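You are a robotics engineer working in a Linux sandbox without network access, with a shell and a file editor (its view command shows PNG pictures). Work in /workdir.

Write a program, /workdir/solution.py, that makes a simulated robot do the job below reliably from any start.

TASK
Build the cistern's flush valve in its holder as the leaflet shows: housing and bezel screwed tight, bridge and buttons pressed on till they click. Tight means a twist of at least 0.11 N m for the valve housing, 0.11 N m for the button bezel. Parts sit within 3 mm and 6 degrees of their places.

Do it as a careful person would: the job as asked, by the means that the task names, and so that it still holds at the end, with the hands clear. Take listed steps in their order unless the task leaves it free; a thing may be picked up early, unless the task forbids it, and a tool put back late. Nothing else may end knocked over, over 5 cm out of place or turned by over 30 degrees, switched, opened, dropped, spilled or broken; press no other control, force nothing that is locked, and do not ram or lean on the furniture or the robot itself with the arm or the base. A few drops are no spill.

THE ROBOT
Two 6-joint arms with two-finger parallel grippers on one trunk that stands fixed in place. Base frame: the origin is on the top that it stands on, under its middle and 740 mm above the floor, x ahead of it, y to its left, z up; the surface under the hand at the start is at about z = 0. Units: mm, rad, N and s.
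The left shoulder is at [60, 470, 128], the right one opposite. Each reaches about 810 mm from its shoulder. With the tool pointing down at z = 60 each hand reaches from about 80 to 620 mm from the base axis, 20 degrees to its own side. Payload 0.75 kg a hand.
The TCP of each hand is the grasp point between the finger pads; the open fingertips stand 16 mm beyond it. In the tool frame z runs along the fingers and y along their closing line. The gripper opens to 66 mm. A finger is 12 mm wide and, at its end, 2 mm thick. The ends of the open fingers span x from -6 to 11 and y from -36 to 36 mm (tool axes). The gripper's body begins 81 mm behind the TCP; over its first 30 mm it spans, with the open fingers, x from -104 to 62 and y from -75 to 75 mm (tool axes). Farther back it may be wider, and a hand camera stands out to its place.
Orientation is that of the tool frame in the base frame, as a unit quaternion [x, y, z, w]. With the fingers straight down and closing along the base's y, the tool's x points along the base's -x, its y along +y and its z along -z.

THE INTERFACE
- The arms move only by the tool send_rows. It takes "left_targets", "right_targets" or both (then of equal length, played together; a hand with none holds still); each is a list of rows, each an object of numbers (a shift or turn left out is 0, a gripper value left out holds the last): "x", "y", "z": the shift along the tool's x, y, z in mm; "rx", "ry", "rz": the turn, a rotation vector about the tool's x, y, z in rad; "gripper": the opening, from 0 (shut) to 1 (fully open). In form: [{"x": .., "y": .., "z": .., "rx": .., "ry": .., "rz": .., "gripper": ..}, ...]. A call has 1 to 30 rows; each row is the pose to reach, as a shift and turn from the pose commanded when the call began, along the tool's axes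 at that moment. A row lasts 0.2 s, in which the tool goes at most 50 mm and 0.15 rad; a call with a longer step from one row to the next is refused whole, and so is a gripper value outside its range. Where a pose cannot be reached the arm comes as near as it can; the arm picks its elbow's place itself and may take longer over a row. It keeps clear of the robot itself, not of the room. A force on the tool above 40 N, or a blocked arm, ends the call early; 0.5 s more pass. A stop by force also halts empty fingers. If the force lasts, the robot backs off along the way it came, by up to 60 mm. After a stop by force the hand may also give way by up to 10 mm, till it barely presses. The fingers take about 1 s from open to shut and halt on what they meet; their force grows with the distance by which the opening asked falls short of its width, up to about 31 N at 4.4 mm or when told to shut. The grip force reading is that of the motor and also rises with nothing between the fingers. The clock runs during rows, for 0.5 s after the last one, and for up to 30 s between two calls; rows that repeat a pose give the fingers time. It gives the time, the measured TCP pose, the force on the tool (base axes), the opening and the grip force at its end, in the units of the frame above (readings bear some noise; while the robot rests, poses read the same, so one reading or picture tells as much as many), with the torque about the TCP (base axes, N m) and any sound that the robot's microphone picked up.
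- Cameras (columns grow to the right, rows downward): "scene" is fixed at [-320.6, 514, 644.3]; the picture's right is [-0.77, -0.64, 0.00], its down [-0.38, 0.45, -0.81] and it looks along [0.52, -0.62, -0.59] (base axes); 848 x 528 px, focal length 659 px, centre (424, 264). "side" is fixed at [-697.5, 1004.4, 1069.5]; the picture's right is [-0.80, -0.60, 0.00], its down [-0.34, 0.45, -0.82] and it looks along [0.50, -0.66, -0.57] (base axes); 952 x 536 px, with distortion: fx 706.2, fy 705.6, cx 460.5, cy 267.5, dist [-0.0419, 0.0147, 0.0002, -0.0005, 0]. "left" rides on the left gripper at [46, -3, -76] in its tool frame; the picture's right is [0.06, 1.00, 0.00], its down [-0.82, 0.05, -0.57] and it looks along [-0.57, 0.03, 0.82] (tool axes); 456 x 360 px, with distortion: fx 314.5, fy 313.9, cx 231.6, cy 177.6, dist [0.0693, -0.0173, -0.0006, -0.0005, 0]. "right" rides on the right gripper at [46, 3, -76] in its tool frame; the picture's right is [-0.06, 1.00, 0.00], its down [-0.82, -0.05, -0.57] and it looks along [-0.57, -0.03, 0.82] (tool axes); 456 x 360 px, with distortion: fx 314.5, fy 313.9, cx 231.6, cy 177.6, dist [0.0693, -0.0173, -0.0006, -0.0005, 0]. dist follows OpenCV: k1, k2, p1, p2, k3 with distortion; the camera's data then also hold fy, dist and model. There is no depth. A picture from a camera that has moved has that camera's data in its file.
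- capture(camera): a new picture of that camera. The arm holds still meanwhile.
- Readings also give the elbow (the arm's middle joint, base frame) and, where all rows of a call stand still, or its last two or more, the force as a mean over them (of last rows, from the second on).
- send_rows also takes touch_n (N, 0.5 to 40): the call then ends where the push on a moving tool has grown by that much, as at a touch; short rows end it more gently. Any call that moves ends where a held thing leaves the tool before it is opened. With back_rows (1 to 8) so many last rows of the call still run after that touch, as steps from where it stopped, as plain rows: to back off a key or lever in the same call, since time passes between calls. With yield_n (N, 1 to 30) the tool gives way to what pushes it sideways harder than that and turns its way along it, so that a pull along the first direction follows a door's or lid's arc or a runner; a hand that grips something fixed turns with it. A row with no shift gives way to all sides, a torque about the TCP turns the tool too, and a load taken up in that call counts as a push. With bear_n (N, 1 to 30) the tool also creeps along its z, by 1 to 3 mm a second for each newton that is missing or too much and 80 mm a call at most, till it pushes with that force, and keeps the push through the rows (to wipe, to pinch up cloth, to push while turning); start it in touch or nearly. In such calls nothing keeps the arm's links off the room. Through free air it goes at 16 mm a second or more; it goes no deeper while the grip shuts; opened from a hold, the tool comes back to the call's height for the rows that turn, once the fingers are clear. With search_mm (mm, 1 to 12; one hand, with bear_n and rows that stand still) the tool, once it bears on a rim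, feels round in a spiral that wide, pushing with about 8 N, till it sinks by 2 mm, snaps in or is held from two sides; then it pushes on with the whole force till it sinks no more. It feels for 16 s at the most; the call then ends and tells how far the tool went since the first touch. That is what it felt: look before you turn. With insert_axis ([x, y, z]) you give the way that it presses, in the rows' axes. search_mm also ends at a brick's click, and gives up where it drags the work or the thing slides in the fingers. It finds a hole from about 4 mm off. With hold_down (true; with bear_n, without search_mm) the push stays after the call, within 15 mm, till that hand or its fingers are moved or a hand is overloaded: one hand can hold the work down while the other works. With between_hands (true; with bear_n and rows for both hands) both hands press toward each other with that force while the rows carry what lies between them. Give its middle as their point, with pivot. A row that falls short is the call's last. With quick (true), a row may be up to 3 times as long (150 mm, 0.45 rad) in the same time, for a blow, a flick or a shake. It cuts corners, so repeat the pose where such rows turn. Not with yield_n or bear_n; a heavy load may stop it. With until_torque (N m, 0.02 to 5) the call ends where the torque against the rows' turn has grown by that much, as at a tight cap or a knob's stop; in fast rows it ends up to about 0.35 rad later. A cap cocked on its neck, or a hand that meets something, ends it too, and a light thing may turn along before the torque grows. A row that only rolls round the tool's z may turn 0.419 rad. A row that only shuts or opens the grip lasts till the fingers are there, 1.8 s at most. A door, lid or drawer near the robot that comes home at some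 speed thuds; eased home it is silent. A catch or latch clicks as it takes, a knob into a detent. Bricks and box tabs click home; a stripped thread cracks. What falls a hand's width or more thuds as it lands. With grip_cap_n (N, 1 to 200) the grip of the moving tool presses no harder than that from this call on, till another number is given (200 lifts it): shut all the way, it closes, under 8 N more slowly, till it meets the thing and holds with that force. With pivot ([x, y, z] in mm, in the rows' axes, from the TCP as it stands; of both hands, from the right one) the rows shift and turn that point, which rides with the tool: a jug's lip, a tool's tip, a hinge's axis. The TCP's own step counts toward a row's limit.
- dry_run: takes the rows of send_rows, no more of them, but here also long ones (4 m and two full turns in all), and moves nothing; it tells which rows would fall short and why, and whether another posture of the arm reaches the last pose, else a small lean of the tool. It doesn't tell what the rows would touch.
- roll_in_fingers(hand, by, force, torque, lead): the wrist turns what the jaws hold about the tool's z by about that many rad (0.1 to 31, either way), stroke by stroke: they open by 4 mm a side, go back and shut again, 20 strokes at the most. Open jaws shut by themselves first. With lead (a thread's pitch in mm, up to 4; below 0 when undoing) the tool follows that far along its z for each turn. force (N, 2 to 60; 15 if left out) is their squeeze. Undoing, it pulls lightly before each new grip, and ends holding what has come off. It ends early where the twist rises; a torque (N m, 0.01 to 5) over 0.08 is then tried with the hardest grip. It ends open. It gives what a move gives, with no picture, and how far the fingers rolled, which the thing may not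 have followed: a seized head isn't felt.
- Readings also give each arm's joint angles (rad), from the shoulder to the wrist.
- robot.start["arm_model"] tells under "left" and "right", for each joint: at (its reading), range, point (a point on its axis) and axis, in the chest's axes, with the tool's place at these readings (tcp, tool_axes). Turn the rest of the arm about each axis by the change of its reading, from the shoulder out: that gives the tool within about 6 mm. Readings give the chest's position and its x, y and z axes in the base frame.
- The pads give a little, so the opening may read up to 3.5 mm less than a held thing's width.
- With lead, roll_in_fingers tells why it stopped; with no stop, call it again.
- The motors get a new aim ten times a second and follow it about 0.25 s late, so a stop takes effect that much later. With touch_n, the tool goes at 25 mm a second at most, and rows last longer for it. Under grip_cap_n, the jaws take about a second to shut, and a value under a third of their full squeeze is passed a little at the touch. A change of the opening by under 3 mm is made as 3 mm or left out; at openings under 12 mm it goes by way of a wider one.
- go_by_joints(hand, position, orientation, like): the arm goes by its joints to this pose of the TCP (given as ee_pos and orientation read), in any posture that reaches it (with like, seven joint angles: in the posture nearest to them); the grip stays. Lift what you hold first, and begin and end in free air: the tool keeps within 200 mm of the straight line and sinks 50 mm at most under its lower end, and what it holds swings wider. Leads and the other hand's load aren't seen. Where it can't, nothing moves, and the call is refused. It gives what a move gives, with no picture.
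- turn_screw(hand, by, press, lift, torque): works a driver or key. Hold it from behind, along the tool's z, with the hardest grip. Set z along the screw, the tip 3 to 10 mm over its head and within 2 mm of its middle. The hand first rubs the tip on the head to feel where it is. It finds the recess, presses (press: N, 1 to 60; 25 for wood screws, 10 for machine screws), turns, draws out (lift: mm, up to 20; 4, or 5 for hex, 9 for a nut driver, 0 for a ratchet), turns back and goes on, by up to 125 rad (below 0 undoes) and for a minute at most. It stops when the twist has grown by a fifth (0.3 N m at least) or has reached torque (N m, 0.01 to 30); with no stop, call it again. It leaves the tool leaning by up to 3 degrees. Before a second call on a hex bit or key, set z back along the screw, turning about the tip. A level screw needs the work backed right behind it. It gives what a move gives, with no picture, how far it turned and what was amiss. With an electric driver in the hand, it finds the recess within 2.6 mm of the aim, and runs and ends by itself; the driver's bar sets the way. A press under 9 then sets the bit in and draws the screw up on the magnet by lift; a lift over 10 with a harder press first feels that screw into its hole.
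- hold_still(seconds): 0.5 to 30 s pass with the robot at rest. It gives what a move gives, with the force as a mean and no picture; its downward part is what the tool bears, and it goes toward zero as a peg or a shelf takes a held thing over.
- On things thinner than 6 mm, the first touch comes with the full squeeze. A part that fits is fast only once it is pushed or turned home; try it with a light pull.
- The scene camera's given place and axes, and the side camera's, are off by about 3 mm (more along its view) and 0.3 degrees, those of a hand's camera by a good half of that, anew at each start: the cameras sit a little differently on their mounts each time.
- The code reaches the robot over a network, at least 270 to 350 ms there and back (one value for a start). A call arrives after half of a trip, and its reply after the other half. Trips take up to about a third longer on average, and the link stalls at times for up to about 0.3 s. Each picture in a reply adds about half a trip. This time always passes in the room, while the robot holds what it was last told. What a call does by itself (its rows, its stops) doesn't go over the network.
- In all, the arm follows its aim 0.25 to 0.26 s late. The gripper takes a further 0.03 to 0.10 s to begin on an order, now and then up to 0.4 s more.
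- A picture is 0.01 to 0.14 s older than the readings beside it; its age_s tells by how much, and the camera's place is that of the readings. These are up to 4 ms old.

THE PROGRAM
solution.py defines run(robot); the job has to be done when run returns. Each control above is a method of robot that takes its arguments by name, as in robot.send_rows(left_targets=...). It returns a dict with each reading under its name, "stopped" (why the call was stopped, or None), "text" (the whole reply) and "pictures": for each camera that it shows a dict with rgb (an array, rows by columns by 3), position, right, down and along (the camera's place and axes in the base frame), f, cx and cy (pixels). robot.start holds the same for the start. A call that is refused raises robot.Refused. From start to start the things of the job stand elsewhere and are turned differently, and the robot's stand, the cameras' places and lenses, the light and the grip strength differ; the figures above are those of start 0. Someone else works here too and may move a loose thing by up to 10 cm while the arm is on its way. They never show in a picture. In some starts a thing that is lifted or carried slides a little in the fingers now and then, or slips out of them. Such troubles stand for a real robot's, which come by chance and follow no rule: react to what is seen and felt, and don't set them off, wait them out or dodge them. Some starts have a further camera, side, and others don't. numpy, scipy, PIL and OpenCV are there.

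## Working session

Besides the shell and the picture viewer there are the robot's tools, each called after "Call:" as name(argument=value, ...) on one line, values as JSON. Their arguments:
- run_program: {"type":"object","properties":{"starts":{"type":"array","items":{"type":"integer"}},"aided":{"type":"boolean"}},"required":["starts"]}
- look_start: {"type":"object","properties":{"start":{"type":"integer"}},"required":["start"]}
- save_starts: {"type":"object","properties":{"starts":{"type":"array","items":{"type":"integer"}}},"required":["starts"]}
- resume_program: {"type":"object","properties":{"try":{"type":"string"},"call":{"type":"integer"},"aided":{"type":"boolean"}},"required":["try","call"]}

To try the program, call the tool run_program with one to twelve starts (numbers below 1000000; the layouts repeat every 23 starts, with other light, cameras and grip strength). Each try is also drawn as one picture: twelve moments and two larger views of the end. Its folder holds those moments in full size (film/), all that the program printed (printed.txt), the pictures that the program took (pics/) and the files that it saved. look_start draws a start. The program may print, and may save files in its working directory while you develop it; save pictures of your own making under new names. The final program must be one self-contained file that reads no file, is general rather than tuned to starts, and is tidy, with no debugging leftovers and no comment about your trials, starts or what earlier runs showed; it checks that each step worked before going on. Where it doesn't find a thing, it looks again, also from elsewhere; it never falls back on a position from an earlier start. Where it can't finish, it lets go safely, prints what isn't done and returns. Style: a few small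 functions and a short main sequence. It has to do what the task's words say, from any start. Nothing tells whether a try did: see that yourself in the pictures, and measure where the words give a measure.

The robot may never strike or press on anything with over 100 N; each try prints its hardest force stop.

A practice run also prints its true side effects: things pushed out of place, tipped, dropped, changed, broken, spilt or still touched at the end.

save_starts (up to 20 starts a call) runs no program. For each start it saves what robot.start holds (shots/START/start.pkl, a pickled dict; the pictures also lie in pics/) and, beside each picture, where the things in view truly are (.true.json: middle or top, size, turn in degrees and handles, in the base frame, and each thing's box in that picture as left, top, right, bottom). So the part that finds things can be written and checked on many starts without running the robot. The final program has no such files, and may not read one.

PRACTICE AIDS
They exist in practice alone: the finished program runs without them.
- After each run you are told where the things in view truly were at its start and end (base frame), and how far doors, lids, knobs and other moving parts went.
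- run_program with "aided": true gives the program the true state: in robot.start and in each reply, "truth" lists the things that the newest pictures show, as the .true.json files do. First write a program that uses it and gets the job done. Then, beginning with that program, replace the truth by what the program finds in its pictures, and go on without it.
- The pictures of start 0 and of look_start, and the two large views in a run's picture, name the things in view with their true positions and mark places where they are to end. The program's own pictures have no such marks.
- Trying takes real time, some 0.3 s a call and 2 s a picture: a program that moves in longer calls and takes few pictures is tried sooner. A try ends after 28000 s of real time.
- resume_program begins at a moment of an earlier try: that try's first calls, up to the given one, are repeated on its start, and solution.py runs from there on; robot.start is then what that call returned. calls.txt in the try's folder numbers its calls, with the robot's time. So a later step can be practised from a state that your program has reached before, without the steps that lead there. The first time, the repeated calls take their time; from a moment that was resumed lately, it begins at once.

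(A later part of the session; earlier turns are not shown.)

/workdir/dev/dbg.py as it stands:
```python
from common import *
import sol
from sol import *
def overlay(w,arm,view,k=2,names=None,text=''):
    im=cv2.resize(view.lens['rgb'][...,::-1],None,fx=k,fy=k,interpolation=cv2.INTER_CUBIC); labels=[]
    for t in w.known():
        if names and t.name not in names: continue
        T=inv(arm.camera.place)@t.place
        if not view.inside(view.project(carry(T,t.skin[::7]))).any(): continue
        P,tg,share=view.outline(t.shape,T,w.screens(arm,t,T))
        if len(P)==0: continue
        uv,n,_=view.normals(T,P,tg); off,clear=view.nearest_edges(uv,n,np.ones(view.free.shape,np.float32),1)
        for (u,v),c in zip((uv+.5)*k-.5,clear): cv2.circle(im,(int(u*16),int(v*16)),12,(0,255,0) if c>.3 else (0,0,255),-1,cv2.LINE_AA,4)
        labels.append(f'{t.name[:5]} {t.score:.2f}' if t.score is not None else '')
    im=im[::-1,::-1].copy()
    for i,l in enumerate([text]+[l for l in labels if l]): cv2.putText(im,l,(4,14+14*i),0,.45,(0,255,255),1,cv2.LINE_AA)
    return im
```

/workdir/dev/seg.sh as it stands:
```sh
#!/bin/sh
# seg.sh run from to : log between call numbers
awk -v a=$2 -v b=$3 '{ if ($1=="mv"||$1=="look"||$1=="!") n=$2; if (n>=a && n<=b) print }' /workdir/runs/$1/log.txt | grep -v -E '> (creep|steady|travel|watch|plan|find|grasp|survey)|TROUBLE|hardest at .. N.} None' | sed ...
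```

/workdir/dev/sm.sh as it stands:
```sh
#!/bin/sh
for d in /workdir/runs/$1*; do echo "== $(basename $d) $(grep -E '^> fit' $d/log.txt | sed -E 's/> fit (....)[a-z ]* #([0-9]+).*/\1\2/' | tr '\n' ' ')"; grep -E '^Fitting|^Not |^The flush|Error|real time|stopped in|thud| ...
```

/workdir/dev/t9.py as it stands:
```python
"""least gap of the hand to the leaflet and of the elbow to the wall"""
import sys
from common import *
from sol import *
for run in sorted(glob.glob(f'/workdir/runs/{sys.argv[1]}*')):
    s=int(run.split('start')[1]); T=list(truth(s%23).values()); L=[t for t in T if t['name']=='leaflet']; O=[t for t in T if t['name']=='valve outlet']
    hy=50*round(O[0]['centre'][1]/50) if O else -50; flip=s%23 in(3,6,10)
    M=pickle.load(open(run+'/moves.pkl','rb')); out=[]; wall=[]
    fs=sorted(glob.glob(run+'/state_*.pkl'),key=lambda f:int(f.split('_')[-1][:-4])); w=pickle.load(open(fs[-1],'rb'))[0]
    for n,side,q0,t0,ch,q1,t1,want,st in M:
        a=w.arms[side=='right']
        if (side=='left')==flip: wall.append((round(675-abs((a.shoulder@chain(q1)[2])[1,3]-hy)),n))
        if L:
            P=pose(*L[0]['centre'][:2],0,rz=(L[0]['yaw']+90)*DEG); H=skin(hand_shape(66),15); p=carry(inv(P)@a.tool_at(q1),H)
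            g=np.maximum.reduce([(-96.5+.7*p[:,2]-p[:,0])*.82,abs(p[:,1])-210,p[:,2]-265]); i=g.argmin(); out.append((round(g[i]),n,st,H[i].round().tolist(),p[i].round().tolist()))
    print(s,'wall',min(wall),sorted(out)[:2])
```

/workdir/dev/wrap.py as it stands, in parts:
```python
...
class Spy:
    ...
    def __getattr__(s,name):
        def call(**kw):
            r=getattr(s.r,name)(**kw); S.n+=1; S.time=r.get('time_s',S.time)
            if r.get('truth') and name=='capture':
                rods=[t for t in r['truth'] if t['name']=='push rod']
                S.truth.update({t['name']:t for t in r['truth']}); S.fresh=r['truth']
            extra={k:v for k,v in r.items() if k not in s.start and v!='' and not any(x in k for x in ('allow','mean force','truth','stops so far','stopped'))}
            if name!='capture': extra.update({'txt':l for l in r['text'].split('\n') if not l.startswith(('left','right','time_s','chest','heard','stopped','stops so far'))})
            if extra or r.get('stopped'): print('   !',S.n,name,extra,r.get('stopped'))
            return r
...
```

Call:
run_program(starts=[73,77,79,81,84,86], aided=true)

```text
start 73: the program ran to its end; ended at 1370 s after 829 calls; force stops 1, the hardest at 40 N; side effects: none; picture: runs/029_start73/film.png
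truly, at the start (base frame, mm): rubber seal middle [216.0, 82.0, 9.0], turned -86.0 degrees; valve piston middle [80.0, 131.0, 44.0], turned -71.0 degrees; overflow tube middle [170.0, -242.0, 63.0], turned -90.0 degrees; float middle [209.0, 143.0, 18.0], turned -89.0 degrees; stop collar middle [228.0, 271.0, 7.0], turned -85.0 degrees; push rod middle [170.0, -152.0, 30.0], turned -90.0 degrees; push rod middle [170.0, -192.0, 30.0], turned -90.0 degrees; valve housing middle [11.0, 305.0, 55.0], turned -123.0 degrees; valve bridge middle [27.0, -138.0, 17.0], turned -83.0 degrees; button bezel middle [207.0, -362.0, 22.0], turned -60.0 degrees; large flush button middle [41.0, -254.0, 11.0], turned -57.0 degrees; small flush button middle [-12.0, -329.0, 11.0], turned -112.0 degrees; leaflet middle [381.0, -64.0, 133.0], turned -97.0 degrees; valve outlet middle [130.0, -5.0, 81.0], turned -90.0 degrees
truly, at the end (base frame, mm): rubber seal middle [131.0, 1.0, 47.0], turned -44.0 degrees; valve piston middle [131.0, 0.0, 100.0], turned -74.0 degrees; overflow tube middle [128.0, -53.0, 93.0], turned -63.0 degrees; float middle [134.0, 51.0, 96.0], turned -108.0 degrees; stop collar middle [134.0, 51.0, 121.0], turned -117.0 degrees; push rod middle [132.0, 10.0, 174.0], turned -82.0 degrees; push rod middle [131.0, -10.0, 174.0], turned -81.0 degrees; valve housing middle [131.0, 0.0, 93.0], turned -106.0 degrees; valve bridge middle [131.0, -5.0, 157.0], turned -93.0 degrees; button bezel middle [131.0, 0.0, 184.0], turned -26.0 degrees; large flush button middle [131.0, -9.0, 207.0], turned -94.0 degrees; small flush button middle [132.0, 12.0, 207.0], turned -95.0 degrees; leaflet middle [381.0, -64.0, 133.0], turned -97.0 degrees; valve outlet middle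 [131.0, -6.0, 81.0], turned -93.0 degrees

start 77: the program ran to its end; ended at 1172 s after 691 calls; force stops 0; side effects: none; picture: runs/029_start77/film.png
truly, at the start (base frame, mm): rubber seal middle [119.0, 197.0, 9.0], turned -62.0 degrees; valve piston middle [44.0, 104.0, 44.0], turned -86.0 degrees; overflow tube middle [170.0, -192.0, 63.0], turned -90.0 degrees; float middle [102.0, 275.0, 18.0], turned -112.0 degrees; stop collar middle [276.0, 394.0, 7.0], turned -93.0 degrees; push rod middle [170.0, -102.0, 30.0], turned -90.0 degrees; push rod middle [170.0, -142.0, 30.0], turned -90.0 degrees; valve housing middle [-20.0, 196.0, 55.0], turned -126.0 degrees; valve bridge middle [64.0, -149.0, 17.0], turned -85.0 degrees; button bezel middle [199.0, -266.0, 22.0], turned -83.0 degrees; large flush button middle [-39.0, -164.0, 11.0], turned -77.0 degrees; small flush button middle [26.0, -272.0, 11.0], turned -88.0 degrees; leaflet middle [383.0, -73.0, 133.0], turned -80.0 degrees; valve outlet middle [130.0, 45.0, 81.0], turned -90.0 degrees
truly, at the end (base frame, mm): rubber seal middle [131.0, 50.0, 47.0], turned -81.0 degrees; valve piston middle [131.0, 49.0, 100.0], turned -133.0 degrees; overflow tube middle [128.0, -4.0, 93.0], turned -78.0 degrees; float middle [134.0, 101.0, 96.0], turned -130.0 degrees; stop collar middle [134.0, 102.0, 121.0], turned -168.0 degrees; push rod middle [131.0, 40.0, 174.0], turned -82.0 degrees; push rod middle [132.0, 60.0, 174.0], turned -80.0 degrees; valve housing middle [131.0, 50.0, 93.0], turned -114.0 degrees; valve bridge middle [131.0, 45.0, 157.0], turned -93.0 degrees; button bezel middle [131.0, 50.0, 184.0], turned -65.0 degrees; large flush button middle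 [131.0, 41.0, 207.0], turned -94.0 degrees; small flush button middle [132.0, 62.0, 207.0], turned -93.0 degrees; valve outlet middle [131.0, 44.0, 81.0], turned -93.0 degrees; leaflet middle [383.0, -73.0, 133.0], turned -80.0 degrees

start 79: the program ran to its end; ended at 1471 s after 866 calls; force stops 2, the hardest at 40 N; side effects: none; picture: runs/029_start79/film.png
truly, at the start (base frame, mm): rubber seal middle [217.0, -239.0, 9.0], turned 96.0 degrees; valve piston middle [297.0, -185.0, 44.0], turned 88.0 degrees; overflow tube middle [130.0, 142.0, 63.0], turned 90.0 degrees; float middle [132.0, -269.0, 18.0], turned 120.0 degrees; stop collar middle [192.0, -372.0, 7.0], turned 67.0 degrees; push rod middle [130.0, 52.0, 30.0], turned 90.0 degrees; push rod middle [130.0, 92.0, 30.0], turned 90.0 degrees; valve housing middle [267.0, -392.0, 55.0], turned 112.0 degrees; valve bridge middle [302.0, 100.0, 17.0], turned 89.0 degrees; button bezel middle [34.0, 259.0, 22.0], turned 72.0 degrees; large flush button middle [177.0, 228.0, 11.0], turned 92.0 degrees; small flush button middle [252.0, 193.0, 11.0], turned 100.0 degrees; valve outlet middle [170.0, -94.0, 81.0], turned 90.0 degrees
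truly, at the end (base frame, mm): rubber seal middle [169.0, -100.0, 47.0], turned 95.0 degrees; valve piston middle [169.0, -99.0, 100.0], turned 114.0 degrees; overflow tube middle [172.0, -46.0, 93.0], turned 71.0 degrees; float middle [166.0, -151.0, 96.0], turned 132.0 degrees; stop collar middle [166.0, -151.0, 121.0], turned 109.0 degrees; push rod middle [168.0, -109.0, 174.0], turned 74.0 degrees; push rod middle [170.0, -90.0, 174.0], turned 30.0 degrees; valve housing middle [169.0, -99.0, 93.0], turned 168.0 degrees; valve bridge middle [170.0, -95.0, 157.0], turned 86.0 degrees; button bezel middle [169.0, -99.0, 184.0], turned 58.0 degrees; large flush button middle [177.0, 228.0, 11.0], turned 92.0 degrees; small flush button middle [169.0, -102.0, 207.0], turned 88.0 degrees; valve outlet middle [170.0, -94.0, 81.0], turned 87.0 degrees

start 81: the program ran to its end; ended at 1220 s after 723 calls; force stops 0; side effects: none; picture: runs/029_start81/film.png
truly, at the start (base frame, mm): rubber seal middle [40.0, 101.0, 9.0], turned -68.0 degrees; valve piston middle [68.0, 187.0, 44.0], turned -112.0 degrees; overflow tube middle [170.0, -192.0, 63.0], turned -90.0 degrees; float middle [158.0, 291.0, 18.0], turned -56.0 degrees; stop collar middle [259.0, 321.0, 7.0], turned -96.0 degrees; push rod middle [170.0, -102.0, 30.0], turned -90.0 degrees; push rod middle [170.0, -142.0, 30.0], turned -90.0 degrees; valve housing middle [-16.0, 307.0, 55.0], turned -83.0 degrees; valve bridge middle [-5.0, -137.0, 17.0], turned -72.0 degrees; button bezel middle [139.0, -301.0, 22.0], turned -57.0 degrees; large flush button middle [33.0, -265.0, 11.0], turned -90.0 degrees; small flush button middle [61.0, -325.0, 11.0], turned -83.0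 degrees; leaflet middle [362.0, 42.0, 133.0], turned -83.0 degrees; valve outlet middle [130.0, 45.0, 81.0], turned -90.0 degrees
truly, at the end (base frame, mm): rubber seal middle [131.0, 49.0, 47.0], turned -2.0 degrees; valve piston middle [131.0, 49.0, 100.0], turned -101.0 degrees; overflow tube middle [128.0, -4.0, 93.0], turned -80.0 degrees; float middle [135.0, 101.0, 96.0], turned -89.0 degrees; stop collar middle [135.0, 101.0, 121.0], turned -84.0 degrees; push rod middle [130.0, 40.0, 174.0], turned -83.0 degrees; push rod middle [132.0, 59.0, 174.0], turned -83.0 degrees; valve housing middle [131.0, 50.0, 93.0], turned -38.0 degrees; valve bridge middle [131.0, 45.0, 157.0], turned -94.0 degrees; button bezel middle [131.0, 50.0, 184.0], turned -25.0 degrees; large flush button middle [130.0, 40.0, 207.0], turned -95.0 degrees; small flush button middle [132.0, 62.0, 207.0], turned -94.0 degrees; valve outlet middle [131.0, 44.0, 81.0], turned -94.0 degrees; leaflet middle [362.0, 42.0, 133.0], turned -83.0 degrees

start 84: the program ran to its end; ended at 1168 s after 673 calls; force stops 0; side effects: none; picture: runs/029_start84/film.png
truly, at the start (base frame, mm): rubber seal middle [73.0, 148.0, 9.0], turned -102.0 degrees; valve piston middle [-29.0, 114.0, 44.0], turned -79.0 degrees; overflow tube middle [170.0, -242.0, 63.0], turned -90.0 degrees; float middle [233.0, 233.0, 18.0], turned -58.0 degrees; stop collar middle [119.0, 227.0, 7.0], turned -71.0 degrees; push rod middle [170.0, -152.0, 30.0], turned -90.0 degrees; push rod middle [170.0, -192.0, 30.0], turned -90.0 degrees; valve housing middle [-15.0, 222.0, 55.0], turned -93.0 degrees; valve bridge middle [-16.0, -137.0, 17.0], turned -82.0 degrees; button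 bezel middle [249.0, -300.0, 22.0], turned -90.0 degrees; large flush button middle [58.0, -284.0, 11.0], turned -64.0 degrees; small flush button middle [17.0, -351.0, 11.0], turned -106.0 degrees; leaflet middle [435.0, -103.0, 133.0], turned -82.0 degrees; valve outlet middle [130.0, -5.0, 81.0], turned -90.0 degrees
truly, at the end (base frame, mm): rubber seal middle [131.0, -1.0, 47.0], turned -75.0 degrees; valve piston middle [131.0, -1.0, 100.0], turned -111.0 degrees; overflow tube middle [129.0, -54.0, 93.0], turned -63.0 degrees; float middle [133.0, 51.0, 96.0], turned -89.0 degrees; stop collar middle [133.0, 51.0, 121.0], turned -88.0 degrees; push rod middle [131.0, 9.0, 174.0], turned -81.0 degrees; push rod middle [130.0, -11.0, 174.0], turned -81.0 degrees; valve housing middle [131.0, -1.0, 93.0], turned -58.0 degrees; valve bridge middle [131.0, -6.0, 157.0], turned -93.0 degrees; button bezel middle [131.0, -1.0, 184.0], turned -27.0 degrees; large flush button middle [130.0, -10.0, 207.0], turned -93.0 degrees; small flush button middle [131.0, 11.0, 207.0], turned -93.0 degrees; leaflet middle [435.0, -103.0, 133.0], turned -82.0 degrees; valve outlet middle [131.0, -7.0, 81.0], turned -92.0 degrees

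start 86: the program ran to its end; ended at 1142 s after 692 calls; force stops 0; side effects: none; picture: runs/029_start86/film.png
truly, at the start (base frame, mm): rubber seal middle [142.0, 172.0, 9.0], turned -80.0 degrees; valve piston middle [64.0, 118.0, 44.0], turned -67.0 degrees; overflow tube middle [170.0, -242.0, 63.0], turned -90.0 degrees; float middle [52.0, 276.0, 18.0], turned -55.0 degrees; stop collar middle [180.0, 297.0, 7.0], turned -62.0 degrees; push rod middle [170.0, -152.0, 30.0], turned -90.0 degrees; push rod middle [170.0, -192.0, 30.0], turned -90.0 degrees; valve housing middle [-27.0, 268.0, 55.0], turned -62.0 degrees; valve bridge middle [-15.0, -172.0, 17.0], turned -74.0 degrees; button bezel middle [238.0, -367.0, 22.0], turned -89.0 degrees; large flush button middle [-41.0, -275.0, 11.0], turned -80.0 degrees; small flush button middle [82.0, -333.0, 11.0], turned -117.0 degrees; leaflet middle [444.0, 90.0, 133.0], turned -89.0 degrees; valve outlet middle [130.0, -5.0, 81.0], turned -90.0 degrees
truly, at the end (base frame, mm): rubber seal middle [130.0, 0.0, 47.0], turned -69.0 degrees; valve piston middle [131.0, -1.0, 100.0], turned -55.0 degrees; overflow tube middle [128.0, -54.0, 93.0], turned -63.0 degrees; float middle [133.0, 51.0, 96.0], turned -59.0 degrees; stop collar middle [133.0, 51.0, 121.0], turned -93.0 degrees; push rod middle [130.0, -10.0, 174.0], turned -82.0 degrees; push rod middle [131.0, 10.0, 174.0], turned -82.0 degrees; valve housing middle [131.0, -1.0, 93.0], turned -19.0 degrees; valve bridge middle [131.0, -5.0, 157.0], turned -93.0 degrees; button bezel middle [131.0, -1.0, 184.0], turned -26.0 degrees; large flush button middle [130.0, -10.0, 207.0], turned -93.0 degrees; small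 flush button middle [132.0, 12.0, 207.0], turned -94.0 degrees; leaflet middle [444.0, 90.0, 133.0], turned -89.0 degrees; valve outlet middle [131.0, -6.0, 81.0], turned -93.0 degrees
```

```bash
cd /workdir/dev && sh sm.sh 029; python t9.py 029
```

```text
== 029_start73 seal36 pist75 hous107 tube231 floa262 coll301 brid335 firs384 seco416 beze449 smal588 smal627 smal668 smal689 smal715 larg791 
 4 Fitting the small button: the fingers have come down on something at the small button.
 1 ! 787 send_rows {'heard': 'snap'} stopped in row 3 (right hand): the force on the tool passed its limit at 40 N (the readings are from after the stop); the commanded p
 1 The flush valve is built.
 1 real time 1905 cpu 110
== 029_start77 seal36 pist77 hous110 tube235 floa267 coll307 brid342 firs393 seco425 beze462 smal602 larg635 
 1 The flush valve is built.
 1 real time 1871 cpu 95
== 029_start79 seal36 seal45 pist83 hous114 tube237 floa270 coll314 brid348 firs403 seco439 beze474 beze521 smal655 smal718 smal757 smal768 smal784 smal824 
 1 Fitting the seal: the seal is not where it was.
 1 ! 489 send_rows {'hardest press of base, trunk or arm so far': '38 N', 'txt': 'hardest press of base, trunk or arm so far: 38 N'} stopped in row 3 (left hand): the arm
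 1 TROUBLE in travel the left arm was stopped: stopped in row 3 (left hand): the arm was blocked (upper arm on something outside); the commanded pose is now the measured 
 1 TROUBLE in bring the left arm was stopped: stopped in row 3 (left hand): the arm was blocked (upper arm on something outside); the commanded pose is now the measured o
 1 TROUBLE in fit the left arm was stopped: stopped in row 3 (left hand): the arm was blocked (upper arm on something outside); the commanded pose is now the measured one
 1 Fitting the bezel: the left arm was stopped: stopped in row 3 (left hand): the arm was blocked (upper arm on something outside); the commanded pose is now the measured on
 1 ! 493 send_rows {'hardest press of base, trunk or arm so far': '43 N', 'txt': 'hardest press of base, trunk or arm so far: 43 N'} stopped in row 5 (left hand): the arm
 1 TROUBLE in recover the left arm was stopped: stopped in row 5 (left hand): the arm was blocked (upper arm on something outside); the commanded pose is now the measured
 1 Fitting the bezel: the left arm was stopped: stopped in row 5 (left hand): the arm was blocked (upper arm on something outside); the commanded pose is now the measured on
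 1 ! 495 send_rows {'hardest press of base, trunk or arm so far': '44 N', 'txt': 'hardest press of base, trunk or arm so far: 44 N'} stopped in row 5 (left hand): the arm
 1 TROUBLE in recover the left arm was stopped: stopped in row 5 (left hand): the arm was blocked (upper arm on something outside); the commanded pose is now the measured
 1 Fitting the bezel: the left arm was stopped: stopped in row 5 (left hand): the arm was blocked (upper arm on something outside); the commanded pose is now the measured on
 1 ! 498 send_rows {'hardest press of base, trunk or arm so far': '44 N', 'txt': 'hardest press of base, trunk or arm so far: 44 N'} stopped in row 5 (left hand): the arm
 1 TROUBLE in recover the left arm was stopped: stopped in row 5 (left hand): the arm was blocked (upper arm on something outside); the commanded pose is now the measured
 1 Fitting the bezel: the left arm was stopped: stopped in row 5 (left hand): the arm was blocked (upper arm on something outside); the commanded pose is now the measured on
 1 ! 500 send_rows {'hardest press of base, trunk or arm so far': '44 N', 'txt': 'hardest press of base, trunk or arm so far: 44 N'} stopped in row 5 (left hand): the arm
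 1 TROUBLE in recover the left arm was stopped: stopped in row 5 (left hand): the arm was blocked (upper arm on something outside); the commanded pose is now the measured
 1 Fitting the bezel: the left arm was stopped: stopped in row 5 (left hand): the arm was blocked (upper arm on something outside); the commanded pose is now the measured on
 1 ! 704 send_rows {'hardest press of base, trunk or arm so far': '44 N', 'txt': 'hardest press of base, trunk or arm so far: 44 N'} stopped in row 3 (left hand): the for
 1 Fitting the small button: the small button has not clicked.
 1 ! 737 send_rows {'hardest press of base, trunk or arm so far': '44 N', 'txt': 'hardest press of base, trunk or arm so far: 44 N'} stopped in row 3 (left hand): the for
 1 Fitting the small button: the small button has not clicked.
 1 Fitting the small button: the small button does not sit in its place.
 1 Fitting the small button: the small button is not where it was.
 2 Fitting the small button: the small button is not to be seen.
 1 Not done: small button, large button.
 1 real time 2168 cpu 117
== 029_start81 seal36 seal46 pist84 hous115 tube244 floa277 coll315 brid348 firs401 seco431 beze462 smal602 larg676 
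 1 Fitting the seal: the seal is not where it was.
 1 The flush valve is built.
 1 real time 1891 cpu 110
== 029_start84 seal36 pist79 hous110 tube228 floa258 coll297 brid329 firs378 seco409 beze438 smal570 larg640 
 1 The flush valve is built.
 1 real time 1803 cpu 118
== 029_start86 seal36 pist76 hous108 tube223 floa253 coll293 brid325 firs375 seco410 beze439 smal573 larg644 
 1 The flush valve is built.
 1 real time 1760 cpu 101
73 wall (78, 263) [(40, 460, 'grasp', [-106.0, -22.0, -81.0], [-56.0, -245.0, 127.0]), (41, 458, 'creep', [-106.0, -22.0, -81.0], [-56.0, -245.0, 128.0])]
77 wall (52, 614) [(85, 471, 'creep', [-4.0, -37.0, 16.0], [-179.0, -172.0, 31.0]), (85, 473, 'grasp', [-4.0, -37.0, 16.0], [-179.0, -172.0, 30.0])]
79 wall (0, 489) []
81 wall (35, 464) [(22, 323, 'creep', [-56.0, 23.0, -81.0], [-53.0, 225.0, 101.0]), (22, 325, 'grasp', [-56.0, 23.0, -81.0], [-53.0, 225.0, 101.0])]
84 wall (83, 259) [(73, 267, 'creep', [-106.0, 22.0, -81.0], [-97.0, 278.0, 126.0]), (73, 268, 'creep', [-106.0, 22.0, -81.0], [-98.0, 277.0, 125.0])]
86 wall (75, 254) [(105, 302, 'creep', [-4.0, 37.0, 16.0], [-222.0, 223.0, 4.0]), (105, 304, 'grasp', [-4.0, 37.0, 16.0], [-223.0, 223.0, 3.0])]
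```

View /workdir/runs/029_start79/film.png

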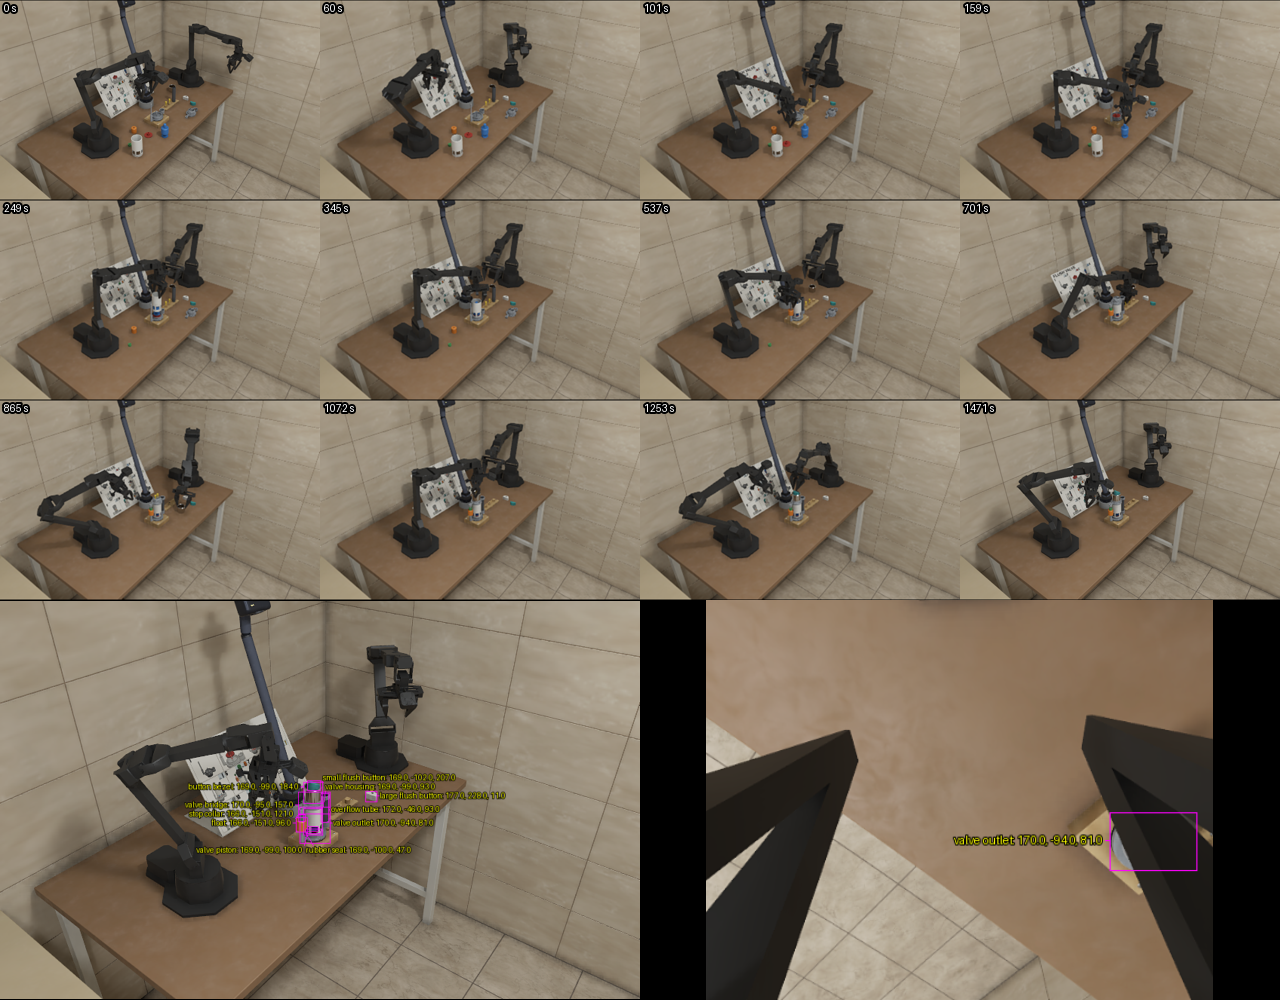

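```bash
cd /workdir/dev && cat t9.py; grep -n -E 'chosen' ../runs/029_start79/log.txt; sh seg.sh 029_start79 474 522 | cut -c1-150
```

```text
"""least gap of the hand to the leaflet and of the elbow to the wall"""
import sys
from common import *
from sol import *
for run in sorted(glob.glob(f'/workdir/runs/{sys.argv[1]}*')):
    s=int(run.split('start')[1]); T=list(truth(s%23).values()); L=[t for t in T if t['name']=='leaflet']; O=[t for t in T if t['name']=='valve outlet']
    hy=50*round(O[0]['centre'][1]/50) if O else -50; flip=s%23 in(3,6,10)
    M=pickle.load(open(run+'/moves.pkl','rb')); out=[]; wall=[]
    fs=sorted(glob.glob(run+'/state_*.pkl'),key=lambda f:int(f.split('_')[-1][:-4])); w=pickle.load(open(fs[-1],'rb'))[0]
    for n,side,q0,t0,ch,q1,t1,want,st in M:
        a=w.arms[side=='right']
        if (side=='left')==flip: wall.append((round(675-abs((a.shoulder@chain(q1)[2])[1,3]-hy)),n))
        if L:
            P=pose(*L[0]['centre'][:2],0,rz=(L[0]['yaw']+90)*DEG); H=skin(hand_shape(66),15); p=carry(inv(P)@a.tool_at(q1),H)
            g=np.maximum.reduce([(-96.5+.7*p[:,2]-p[:,0])*.82,abs(p[:,1])-210,p[:,2]-265]); i=g.argmin(); out.append((round(g[i]),n,st,H[i].round().tolist(),p[i].round().tolist()))
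    print(s,'wall',min(wall),sorted(out)[:2])
57:   chosen None ['right', (0, 60), (0, -30)]
79:   chosen None ['right', (0, 60), (0, -30)]
141:   chosen None ['right', (0, 45), (0, -15)]
194:   chosen None ['right', (0, 15), (0, -15)]
361:   chosen None ['left', (0, -75), (0, 180)]
417:   chosen None ['right', (8, 75), (8, 0)]
484:   chosen None ['right', (0, 45), (0, 0)]
540:   chosen None ['left', (16, -150), (16, -150)]
624:   chosen None ['right', (0, 90), (0, -15)]
684:   chosen None ['right', (0, 150), (0, 0)]
743:   chosen None ['left', (24, -60), (24, -165)]
859:   chosen None ['right', (4, -15), (4, -15)]
1154:   chosen None ['left', (24, 180), (24, 180)]
1413:   chosen None ['right', (0, 0), (0, 0)]
 L474 r second rod set 0.67/0.6/1 [9.5 0.2 152.4 -0.3 0.1 0.0] true[-9 0] z[152 196] tilt 0 yaw -14 true[10 0] z[152 196] tilt 0 yaw -60 
> fit bezel #474 t=796
 chosen None ['left', (24, -60), (24, -165)]
 > take bezel #474 t=796
475r tip[85.2 -532.6 244.5] F [-1 -3 -0] M0.07 w66 
476l tip[1.1 -3.2 76.6] F [-1 0 1] M0.07 w66 
 L477 l bezel loose 0.60/0.6/2 [352.0 150.2 -0.1 0.1 0.1 -87.5] true[353 148] z[0 44] tilt 0 yaw -16 | low pisto:0.19 housi:0.31 
478l tip[1.1 -2.6 76.4] F [-1 1 2] M0.07 w66 
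479l tip[1.0 -2.4 65.8] F [0 3 1] M0.04 w66 
480l tip[1.3 -1.4 54.4] F [0 4 1] M0.02 w66 
481l tip[1.3 -1.4 49.3] F [0 3 2] M0.07 w66 
 L482 l bezel loose 0.52/0.9/2 [351.8 150.1 -0.1 0.3 0.2 -87.5] true[353 148] z[0 44] tilt 0 yaw -16 | low pisto:0.23 housi:0.30 
483l tip[0.8 -1.8 38.7] F [0 3 2] M0.10 w66 
484l tip[-0.3 -0.8 29.8] F [0 3 1] M0.04 w66 
 L485 l bezel loose 0.48/0.9/1 [351.6 150.2 -0.3 0.4 0.2 -87.5] true[353 148] z[0 44] tilt 0 yaw -16 | low pisto:0.23 housi:0.24 
486l tip[-0.2 -1.2 29.3] F [0 1 -0] M-0.08 w53 
 > bring bezel #486 t=818
487l [349.7 151.7 46.6 1.0 -0.3 16.9] F [0 -3 -8] M-0.06 w53 
 L488 l bezel held 0.51/0.9/0 [349.4 151.3 47.0 1.2 -0.3 16.7] grip[-1.3 -0.2 1.3 -0.1 0.4] true[351 149] z[47 92] tilt 1 yaw -17 | low pisto:0.20 hou
 ! 489 send_rows {'hardest press of base, trunk or arm so far': '38 N', 'txt': 'hardest press of base, trunk or arm so far: 38 N'} stopped in row 3 (l
489l [350.5 151.3 58.5 0.7 -0.1 16.9] F [0 2 -3] M0.02 w53 
Fitting the bezel: the left arm was stopped: stopped in row 3 (left hand): the arm was blocked (upper arm on something outside); the commanded pose is
> recover bezel #489 t=823
 ! 490 send_rows {'hardest press of base, trunk or arm so far': '38 N', 'txt': 'hardest press of base, trunk or arm so far: 38 N'} None
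490l [350.4 151.3 58.6 0.7 -0.1 16.9] F [0 2 -3] M0.05 w53 
 ! 491 send_rows {'hardest press of base, trunk or arm so far': '38 N', 'txt': 'hardest press of base, trunk or arm so far: 38 N'} None
491l [349.7 152.0 58.7 0.9 -0.2 16.9] F [0 3 -1] M0.05 w53 
 ! 492 send_rows {'hardest press of base, trunk or arm so far': '38 N', 'txt': 'hardest press of base, trunk or arm so far: 38 N'} None
492l [349.8 152.1 58.7 0.8 -0.3 16.9] F [-1 2 -0] M0.07 w53 
 ! 493 send_rows {'hardest press of base, trunk or arm so far': '43 N', 'txt': 'hardest press of base, trunk or arm so far: 43 N'} stopped in row 5 (l
493l [350.8 150.7 80.8 -1.3 0.7 18.1] F [0 0 -2] M0.03 w53 
Fitting the bezel: the left arm was stopped: stopped in row 5 (left hand): the arm was blocked (upper arm on something outside); the commanded pose is
> recover bezel #493 t=830
 ! 494 send_rows {'hardest press of base, trunk or arm so far': '43 N', 'txt': 'hardest press of base, trunk or arm so far: 43 N'} None
494l [350.6 150.9 80.8 -1.3 0.7 18.1] F [0 0 -2] M0.04 w53 
 ! 495 send_rows {'hardest press of base, trunk or arm so far': '44 N', 'txt': 'hardest press of base, trunk or arm so far: 44 N'} stopped in row 5 (l
495l [353.2 149.7 97.4 -3.2 1.6 18.2] F [0 3 2] M0.04 w53 
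Fitting the bezel: the left arm was stopped: stopped in row 5 (left hand): the arm was blocked (upper arm on something outside); the commanded pose is
> recover bezel #495 t=834
 ! 496 send_rows {'hardest press of base, trunk or arm so far': '44 N', 'txt': 'hardest press of base, trunk or arm so far: 44 N'} None
496l [353.2 149.8 97.4 -3.2 1.6 18.2] F [0 2 -1] M0.04 w53 
 ! 497 send_rows {'hardest press of base, trunk or arm so far': '44 N', 'txt': 'hardest press of base, trunk or arm so far: 44 N'} None
497l [353.2 149.8 97.4 -3.2 1.6 18.2] F [0 2 -1] M0.04 w53 
 ! 498 send_rows {'hardest press of base, trunk or arm so far': '44 N', 'txt': 'hardest press of base, trunk or arm so far: 44 N'} stopped in row 5 (l
498l [355.1 150.3 116.0 -4.7 2.0 18.3] F [0 3 1] M0.01 w53 
Fitting the bezel: the left arm was stopped: stopped in row 5 (left hand): the arm was blocked (upper arm on something outside); the commanded pose is
> recover bezel #498 t=839
 ! 499 send_rows {'hardest press of base, trunk or arm so far': '44 N', 'txt': 'hardest press of base, trunk or arm so far: 44 N'} None
499l [355.0 150.6 115.9 -4.7 2.0 18.3] F [0 1 -2] M0.03 w53 
 ! 500 send_rows {'hardest press of base, trunk or arm so far': '44 N', 'txt': 'hardest press of base, trunk or arm so far: 44 N'} stopped in row 5 (l
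500l [356.3 149.9 137.7 -5.7 2.6 18.3] F [0 1 -2] M0.01 w53 
Fitting the bezel: the left arm was stopped: stopped in row 5 (left hand): the arm was blocked (upper arm on something outside); the commanded pose is
> recover bezel #500 t=842
 ! 501 send_rows {'hardest press of base, trunk or arm so far': '44 N', 'txt': 'hardest press of base, trunk or arm so far: 44 N'} None
501l [356.2 149.8 137.7 -5.7 2.6 18.3] F [0 0 -2] M0.04 w53 
 ! 502 send_rows {'hardest press of base, trunk or arm so far': '44 N', 'txt': 'hardest press of base, trunk or arm so far: 44 N'} None
502l [358.5 150.4 161.3 -6.6 2.7 18.7] F [1 -4 -9] M0.03 w53 
 > put_down bezel #502 t=846
 > bring bezel #502 t=846
 ! 503 send_rows {'hardest press of base, trunk or arm so far': '44 N', 'txt': 'hardest press of base, trunk or arm so far: 44 N'} None
503l [358.5 151.2 208.1 -6.4 2.5 18.3] F [0 -2 -6] M0.01 w53 
 L504 l bezel held 0.48/0.9/1 [358.1 150.3 208.4 -6.4 2.9 18.4] grip[-1.5 -0.6 1.3 -0.5 0.5] true[357 149] z[205 256] tilt 7 yaw -15 | low pisto:0.18 
 ! 505 send_rows {'hardest press of base, trunk or arm so far': '44 N', 'txt': 'hardest press of base, trunk or arm so far: 44 N'} None
505l [184.0 -52.6 13.8 -0.6 -0.8 -0.1] F [-2 3 0] M-0.05 w53 
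 > lower bezel #505 t=855
 L506 l bezel held 0.48/0.9/0 [183.8 -52.7 13.9 -0.9 -1.1 -0.1] grip[-1.2 -0.4 1.4 -0.3 0.1] true[184 -54] z[13 59] tilt 2 yaw -34 
 L507 r bezel held - [183.8 -52.7 13.9 -0.9 -1.1 -0.1] grip[-1.2 -0.4 1.4 -0.3 0.1] true[184 -54] z[13 59] tilt 2 yaw -34 
 ! 508 send_rows {'hardest press of base, trunk or arm so far': '44 N', 'txt': 'hardest press of base, trunk or arm so far: 44 N'} None
508l [183.9 -56.2 10.1 -0.6 0.1 0.1] F [-1 4 -0] M0.01 w53 
 L509 l bezel held 0.48/0.8/0 [184.2 -56.2 10.0 -0.6 0.0 -0.0] grip[-1.1 -0.3 1.4 -0.2 0.0] true[184 -57] z[10 55] tilt 1 yaw -34 
 L510 r bezel held - [184.1 -56.2 9.9 -0.6 0.0 -0.0] grip[-1.1 -0.3 1.4 -0.2 0.0] true[184 -57] z[10 55] tilt 1 yaw -34 
 ! 511 send_rows {'hardest press of base, trunk or arm so far': '44 N', 'txt': 'hardest press of base, trunk or arm so far: 44 N'} None
511l [182.8 -55.8 4.2 -0.0 0.1 -0.2] F [-2 3 1] M-0.07 w53 
 ! 512 send_rows {'hardest press of base, trunk or arm so far': '44 N', 'txt': 'hardest press of base, trunk or arm so far: 44 N'} None
512l [181.9 -56.5 -0.6 0.3 0.3 0.1] F [-2 5 2] M-0.06 w53 
 ! 513 send_rows {'hardest press of base, trunk or arm so far': '44 N', 'txt': 'hardest press of base, trunk or arm so far: 44 N'} None
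513l [181.3 -56.8 -0.8 0.6 0.4 -0.3] F [-3 7 7] M-0.04 w53 
 > let_go bezel #513 t=865
 ! 514 send_rows {'hardest press of base, trunk or arm so far': '44 N', 'txt': 'hardest press of base, trunk or arm so far: 44 N'} None
514l [181.1 -57.3 -0.7 0.6 0.4 -0.3] F [-1 2 -1] M0.07 w53 
 ! 515 send_rows {'hardest press of base, trunk or arm so far': '44 N', 'txt': 'hardest press of base, trunk or arm so far: 44 N'} None
515l [181.0 -57.4 -0.7 0.7 0.4 -0.0] F [-2 4 1] M0.10 w53 
 ! 516 send_rows {'hardest press of base, trunk or arm so far': '44 N', 'txt': 'hardest press of base, trunk or arm so far: 44 N'} None
516l [181.0 -57.4 -0.7 0.7 0.4 -0.0] F [-1 2 -2] M0.08 w53 
 ! 517 send_rows {'hardest press of base, trunk or arm so far': '44 N', 'txt': 'hardest press of base, trunk or arm so far: 44 N'} None
517l tip[-1.3 -1.3 28.0] F [0 3 -2] M0.07 w66 
 ! 518 send_rows {'hardest press of base, trunk or arm so far': '44 N', 'txt': 'hardest press of base, trunk or arm so far: 44 N'} None
518l tip[-1.0 0.4 63.2] F [1 -4 -8] M0.04 w66 
 ! 519 send_rows {'hardest press of base, trunk or arm so far': '44 N', 'txt': 'hardest press of base, trunk or arm so far: 44 N'} None
519r tip[-358.4 97.6 244.4] F [0 0 -2] M0.04 w66 
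 ! 520 send_rows {'hardest press of base, trunk or arm so far': '44 N', 'txt': 'hardest press of base, trunk or arm so far: 44 N'} None
520r tip[-358.4 97.6 244.4] F [0 0 -3] M0.01 w66 
 ! 521 send_rows {'hardest press of base, trunk or arm so far': '44 N', 'txt': 'hardest press of base, trunk or arm so far: 44 N'} None
521r tip[-359.5 97.5 274.5] F [1 3 -3] M-0.01 w66 
> fit bezel #521 t=878
 chosen None ['right', (4, -15), (4, -15)]
 > take bezel #521 t=878
 ! 522 send_rows {'hardest press of base, trunk or arm so far': '44 N', 'txt': 'hardest press of base, trunk or arm so far: 44 N'} None
522l tip[272.5 67.6 268.0] F [0 -1 -10] M-0.04 w66 
```

```bash
cd /workdir/dev && sed -i "s/('allow','mean force','truth','stops so far','stopped')/('allow','mean force','truth','so far','stopped')/; s/'heard','stopped','stops so far'/'heard','stopped','stops so far','hardest'/" wrap.py; sh seg.sh 029_start79 655 770 | grep -v 'None$' | grep -v hardest| sed 's/| low.*//' | cut -c1-150
```

```text
 L655 r bezel set 0.50/0.8/2 [-0.8 0.4 162.1 0.2 0.3 0.0] true[1 -0] z[162 206] tilt 0 yaw -28 
> fit #655 t=1138
 chosen None ['left', (24, 180), (24, 180)]
 > take #655 t=1138
656r tip[-445.5 214.3 254.5] F [-1 -3 0] M0.03 w66 
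657l tip[-7.4 1.5 51.9] F [-2 2 1] M-0.08 w66 
 L658 l loose 0.80/1.0/1 [309.1 -61.5 0.2 -0.2 0.1 13.8] true[298 -63] z[0 22] tilt 0 yaw 14 
659l tip[-6.9 2.1 50.7] F [0 -1 -1] M0.11 w59 
660l tip[-7.7 -0.2 41.9] F [-2 4 1] M-0.07 w59 
661l tip[-6.2 -0.5 30.8] F [-2 3 0] M-0.10 w59 
662l tip[-6.0 0.0 28.6] F [-2 3 1] M-0.08 w59 
 L663 l loose 0.71/1.0/1 [309.1 -61.6 0.2 -0.3 0.2 13.6] true[298 -63] z[0 22] tilt 0 yaw 14 
664l tip[-6.7 -0.7 18.2] F [-2 4 0] M-0.10 w59 
665l tip[-6.8 0.4 14.8] F [-2 3 1] M-0.08 w59 
 L666 l loose 0.68/1.0/1 [309.1 -61.7 0.2 -0.4 0.2 13.5] true[298 -63] z[0 22] tilt 0 yaw 14 
667l tip[-7.5 0.3 13.9] F [0 1 0] M0.04 w40 
 > bring #667 t=1160
668l [308.5 -62.6 46.6 0.1 0.4 13.9] F [2 -3 -9] M0.08 w40 
 L669 l held 0.78/0.8/1 [308.0 -63.5 47.2 -0.4 0.2 15.3] grip[1.0 0.1 0.3 0.3 -0.7] true[297 -65] z[47 69] tilt 1 yaw 16 
670l [0.2 -3.1 219.9 -0.9 0.0 0.1] F [0 -1 1] M0.00 w40 
 > lower #670 t=1169
 L671 l held 0.76/0.8/0 [-0.4 -2.9 220.4 -1.4 -0.1 0.5] grip[1.1 0.2 0.5 0.5 -1.4] true[-12 -4] z[219 242] tilt 0 yaw 1 
 L672 r held 0.54/0.8/0 [-0.3 -2.9 220.4 -1.4 -0.1 0.5] grip[1.1 0.2 0.4 0.5 -1.4] true[-12 -4] z[219 242] tilt 0 yaw 1 
673l [-1.1 0.8 213.9 -0.4 -0.1 0.1] F [0 0 -2] M-0.00 w40 
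 L674 l held 0.71/0.8/0 [-1.3 1.5 214.1 -0.4 -0.3 0.1] grip[1.4 0.3 0.6 0.5 -1.5] true[-12 -0] z[213 235] tilt 1 yaw 1 
 L675 r held 0.56/0.8/1 [-1.4 1.5 214.0 -0.5 -0.3 0.1] grip[1.3 0.3 0.5 0.5 -1.5] true[-12 -0] z[213 235] tilt 1 yaw 1 
676l [-0.2 2.0 210.4 -0.3 -0.1 -0.1] F [0 1 -1] M0.03 w40 
677l [0.7 -0.4 209.2 -0.2 0.1 -0.1] F [0 0 -1] M-0.02 w40 
678l [-0.3 -0.2 204.2 0.5 -0.1 0.0] F [0 1 -1] M-0.02 w40 
679l [-0.3 0.0 198.8 0.1 0.1 0.0] F [-1 1 -0] M0.07 w40 
680l [-0.2 -0.1 198.1 0.7 0.4 -0.1] F [0 1 2] M0.02 w40 
681l [-0.6 0.1 197.9 1.1 0.0 -0.1] F [-1 5 6] M-0.03 w40 
682l [-0.3 0.2 197.7 1.1 0.0 -0.1] F [-1 2 6] M0.02 w40 
683l [1.1 0.5 196.6 0.5 0.2 -0.3] F [-1 5 12] M0.02 w40 
684l [3.6 0.4 195.4 -0.1 0.1 0.1] F [-2 8 15] M0.02 w40 
 > let_go #684 t=1188
685l [4.2 0.4 195.5 -0.3 0.3 0.2] F [0 1 4] M0.04 w40 
686l [6.5 0.8 195.5 -0.8 0.3 0.1] F [0 2 0] M0.01 w40 
687l tip[-1.5 0.9 13.4] F [0 2 -1] M-0.01 w53 
688l tip[-0.9 1.3 42.4] F [0 0 3] M-0.03 w53 
 > check #688 t=1194
 L689 l set 0.66/0.9/1 [1.0 0.8 196.1 0.3 -0.0 0.5] true[-8 1] z[196 218] tilt 1 yaw 0 
 L690 r set 0.54/0.7/1 [1.5 0.8 196.7 0.6 0.1 0.6] true[-8 1] z[196 218] tilt 1 yaw 0 
 > press #690 t=1194
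691l tip[-3.5 0.4 42.1] F [1 -1 0] M0.01 w22 
692l tip[-12.2 -3.5 33.1] F [0 -1 1] M-0.01 w22 
693l tip[-14.4 -0.9 33.1] F [1 0 1] M0.02 w22 
694l tip[-16.6 -0.1 33.4] F [1 0 3] M-0.05 w22 
695l tip[-17.3 0.1 30.0] F [0 0 -3] M-0.04 w22 
696l tip[-17.1 0.0 26.5] F [0 0 -2] M0.04 w22 
697l tip[-16.1 -0.4 24.5] F [0 1 -0] M-0.01 w22 
698l tip[-15.8 -0.8 24.3] F [0 0 0] M-0.01 w22 
699l tip[-15.7 -1.0 24.0] F [0 2 4] M0.04 w22 
700l tip[-16.4 -1.0 24.4] F [0 1 5] M0.03 w22 
701l tip[-18.4 -1.2 24.0] F [0 6 7] M-0.01 w22 
702l tip[-15.7 -1.0 23.5] F [-1 6 13] M0.04 w22 
703l tip[-14.2 -1.1 23.2] F [-1 8 18] M0.05 w22 
704l tip[-12.2 -0.7 24.0] F [-1 3 0] M0.02 w22 
705l tip[-14.3 0.3 23.9] F [0 0 4] M0.02 w22 
706l tip[-15.9 -0.3 24.2] F [-1 5 5] M-0.04 w22 
707l tip[-17.5 -0.8 23.7] F [-1 5 9] M-0.00 w22 
708l tip[-15.7 -0.7 23.6] F [-2 9 14] M-0.00 w22 
709l tip[-13.1 -0.2 24.1] F [0 2 4] M-0.01 w22 
710l tip[-13.2 -0.4 24.3] F [0 0 -1] M-0.00 w22 
711l tip[-13.0 -1.1 45.8] F [0 2 0] M-0.02 w22 
Fitting the small button: the has not clicked.
> recover #711 t=1228
712l tip[-13.9 -1.8 45.6] F [0 -1 -0] M-0.04 w22 
713l tip[-13.2 -2.0 46.4] F [-1 2 0] M-0.03 w35 
714l tip[-16.0 -0.0 77.4] F [0 0 -2] M-0.05 w35 
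715r tip[-177.8 39.9 54.7] F [-1 -3 -1] M0.04 w66 
716r tip[-177.8 39.6 54.7] F [0 -1 -2] M0.04 w66 
717r tip[-177.8 39.6 54.7] F [0 -1 -2] M0.05 w66 
718r tip[-177.1 39.9 84.7] F [1 3 -4] M0.03 w66 
> fit #718 t=1240
 > check #718 t=1240
 L719 l set - [1.5 0.8 196.3 0.6 0.1 0.6] true[-8 0] z[196 218] tilt 1 yaw 1 
 L720 r set 0.56/0.7/1 [1.6 0.8 197.6 0.4 -0.0 1.0] true[-8 0] z[196 218] tilt 1 yaw 1 
 > press #720 t=1240
721l tip[-15.9 0.3 76.2] F [0 0 -1] M0.01 w22 
722l tip[-14.4 1.2 67.1] F [-1 0 1] M-0.04 w22 
723l tip[-16.2 -1.2 59.3] F [0 0 0] M-0.01 w22 
724l tip[-15.2 -2.2 57.7] F [0 0 1] M-0.01 w22 
725l tip[-18.1 -1.6 47.4] F [0 0 -5] M0.01 w22 
726l tip[-16.3 -0.8 38.1] F [0 0 -3] M-0.03 w22 
727l tip[-16.3 1.7 34.0] F [0 0 -4] M0.02 w22 
728l tip[-15.5 -0.2 31.3] F [0 -1 1] M0.01 w22 
729l tip[-17.3 -0.2 23.8] F [0 0 -2] M0.01 w22 
730l tip[-17.1 -0.2 23.5] F [0 1 -1] M-0.03 w22 
731l tip[-15.5 -0.7 23.3] F [0 3 1] M0.04 w22 
732l tip[-14.6 -0.2 23.1] F [0 1 3] M-0.00 w22 
733l tip[-16.0 -0.0 23.3] F [-1 4 4] M-0.05 w22 
734l tip[-15.0 -0.7 22.8] F [-1 5 8] M0.02 w22 
735l tip[-14.3 -0.3 22.5] F [-1 9 14] M0.01 w22 
736l tip[-12.6 -0.1 22.1] F [-1 9 21] M0.03 w22 
737l tip[-11.3 -0.3 23.1] F [-1 2 1] M-0.02 w22 
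738l tip[-12.8 0.2 23.1] F [0 3 5] M-0.02 w22 
739l tip[-17.0 -0.4 23.2] F [-1 5 5] M0.02 w22 
740l tip[-12.2 0.3 23.2] F [0 2 1] M0.01 w22 
741l tip[-14.4 0.2 23.5] F [0 0 3] M0.01 w22 
742l tip[-15.8 -0.4 23.0] F [-1 3 6] M-0.02 w22 
743l tip[-17.3 -0.9 22.9] F [-1 5 8] M0.00 w22 
744l tip[-15.7 -0.4 22.5] F [-1 6 14] M-0.02 w22 
745l tip[-13.5 -0.6 22.1] F [-1 10 20] M0.02 w22 
746l tip[-11.6 -0.1 23.2] F [-1 4 2] M0.00 w22 
747l tip[-10.1 -0.2 23.4] F [0 0 3] M-0.00 w22 
748l tip[-11.0 -0.6 24.8] F [-1 2 -0] M-0.01 w22 
749l tip[-8.6 0.2 37.7] F [0 0 -0] M-0.02 w22 
Fitting the small button: the has not clicked.
> recover #749 t=1286
750l tip[-10.0 -0.0 37.5] F [0 2 -1] M0.00 w22 
751l tip[-9.8 -0.6 37.4] F [0 2 -2] M0.01 w35 
752l tip[-12.6 1.4 62.9] F [0 0 -2] M0.03 w35 
753r tip[-176.5 41.3 85.5] F [-1 -4 0] M0.03 w66 
754r tip[-176.5 41.3 85.5] F [-1 -3 0] M0.04 w66 
755r tip[-176.4 41.4 85.5] F [0 0 -2] M-0.01 w66 
756r tip[-176.4 41.4 85.5] F [0 0 -1] M-0.01 w66 
757r tip[-178.1 42.6 113.0] F [0 3 -2] M0.01 w66 
> fit #757 t=1299
 > check #757 t=1299
 L758 l set - [1.6 0.8 196.3 0.4 -0.0 1.0] true[-2 1] z[194 221] tilt 20 yaw 1 
 L759 r set 0.32/0.7/1 [1.6 0.8 196.3 0.4 -0.0 1.0] true[-2 1] z[194 221] tilt 20 yaw 1 
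 L760 l set - [1.6 0.8 196.3 0.4 -0.0 1.0] true[-2 1] z[194 221] tilt 20 yaw 1 
 L761 r set 0.33/0.7/1 [3.2 2.1 198.1 2.4 0.2 3.2] true[-2 1] z[194 221] tilt 20 yaw 1 
Fitting the small button: the does not sit in its place.
> recover #761 t=1299
762l tip[-15.2 0.6 57.6] F [1 -2 -4] M-0.04 w35 
763l tip[-15.0 0.3 57.7] F [-1 0 -4] M0.04 w35 
764l tip[-15.0 0.3 57.7] F [0 0 -4] M0.02 w48 
765l tip[-18.0 -0.6 81.4] F [0 -3 -7] M-0.01 w48 
766r tip[-181.7 48.0 105.2] F [0 1 -2] M0.01 w66 
767r tip[-181.7 48.0 105.2] F [0 1 -1] M-0.01 w66 
768r tip[-182.6 48.4 133.5] F [1 2 -4] M-0.00 w66 
> fit #768 t=1314
 chosen None ['right', (0, 0), (0, 0)]
 > take #768 t=1314
769l tip[171.1 33.0 61.4] F [0 2 1] M-0.07 w66 
770r tip[-5.2 0.1 51.5] F [1 1 0] M-0.03 w66 
```

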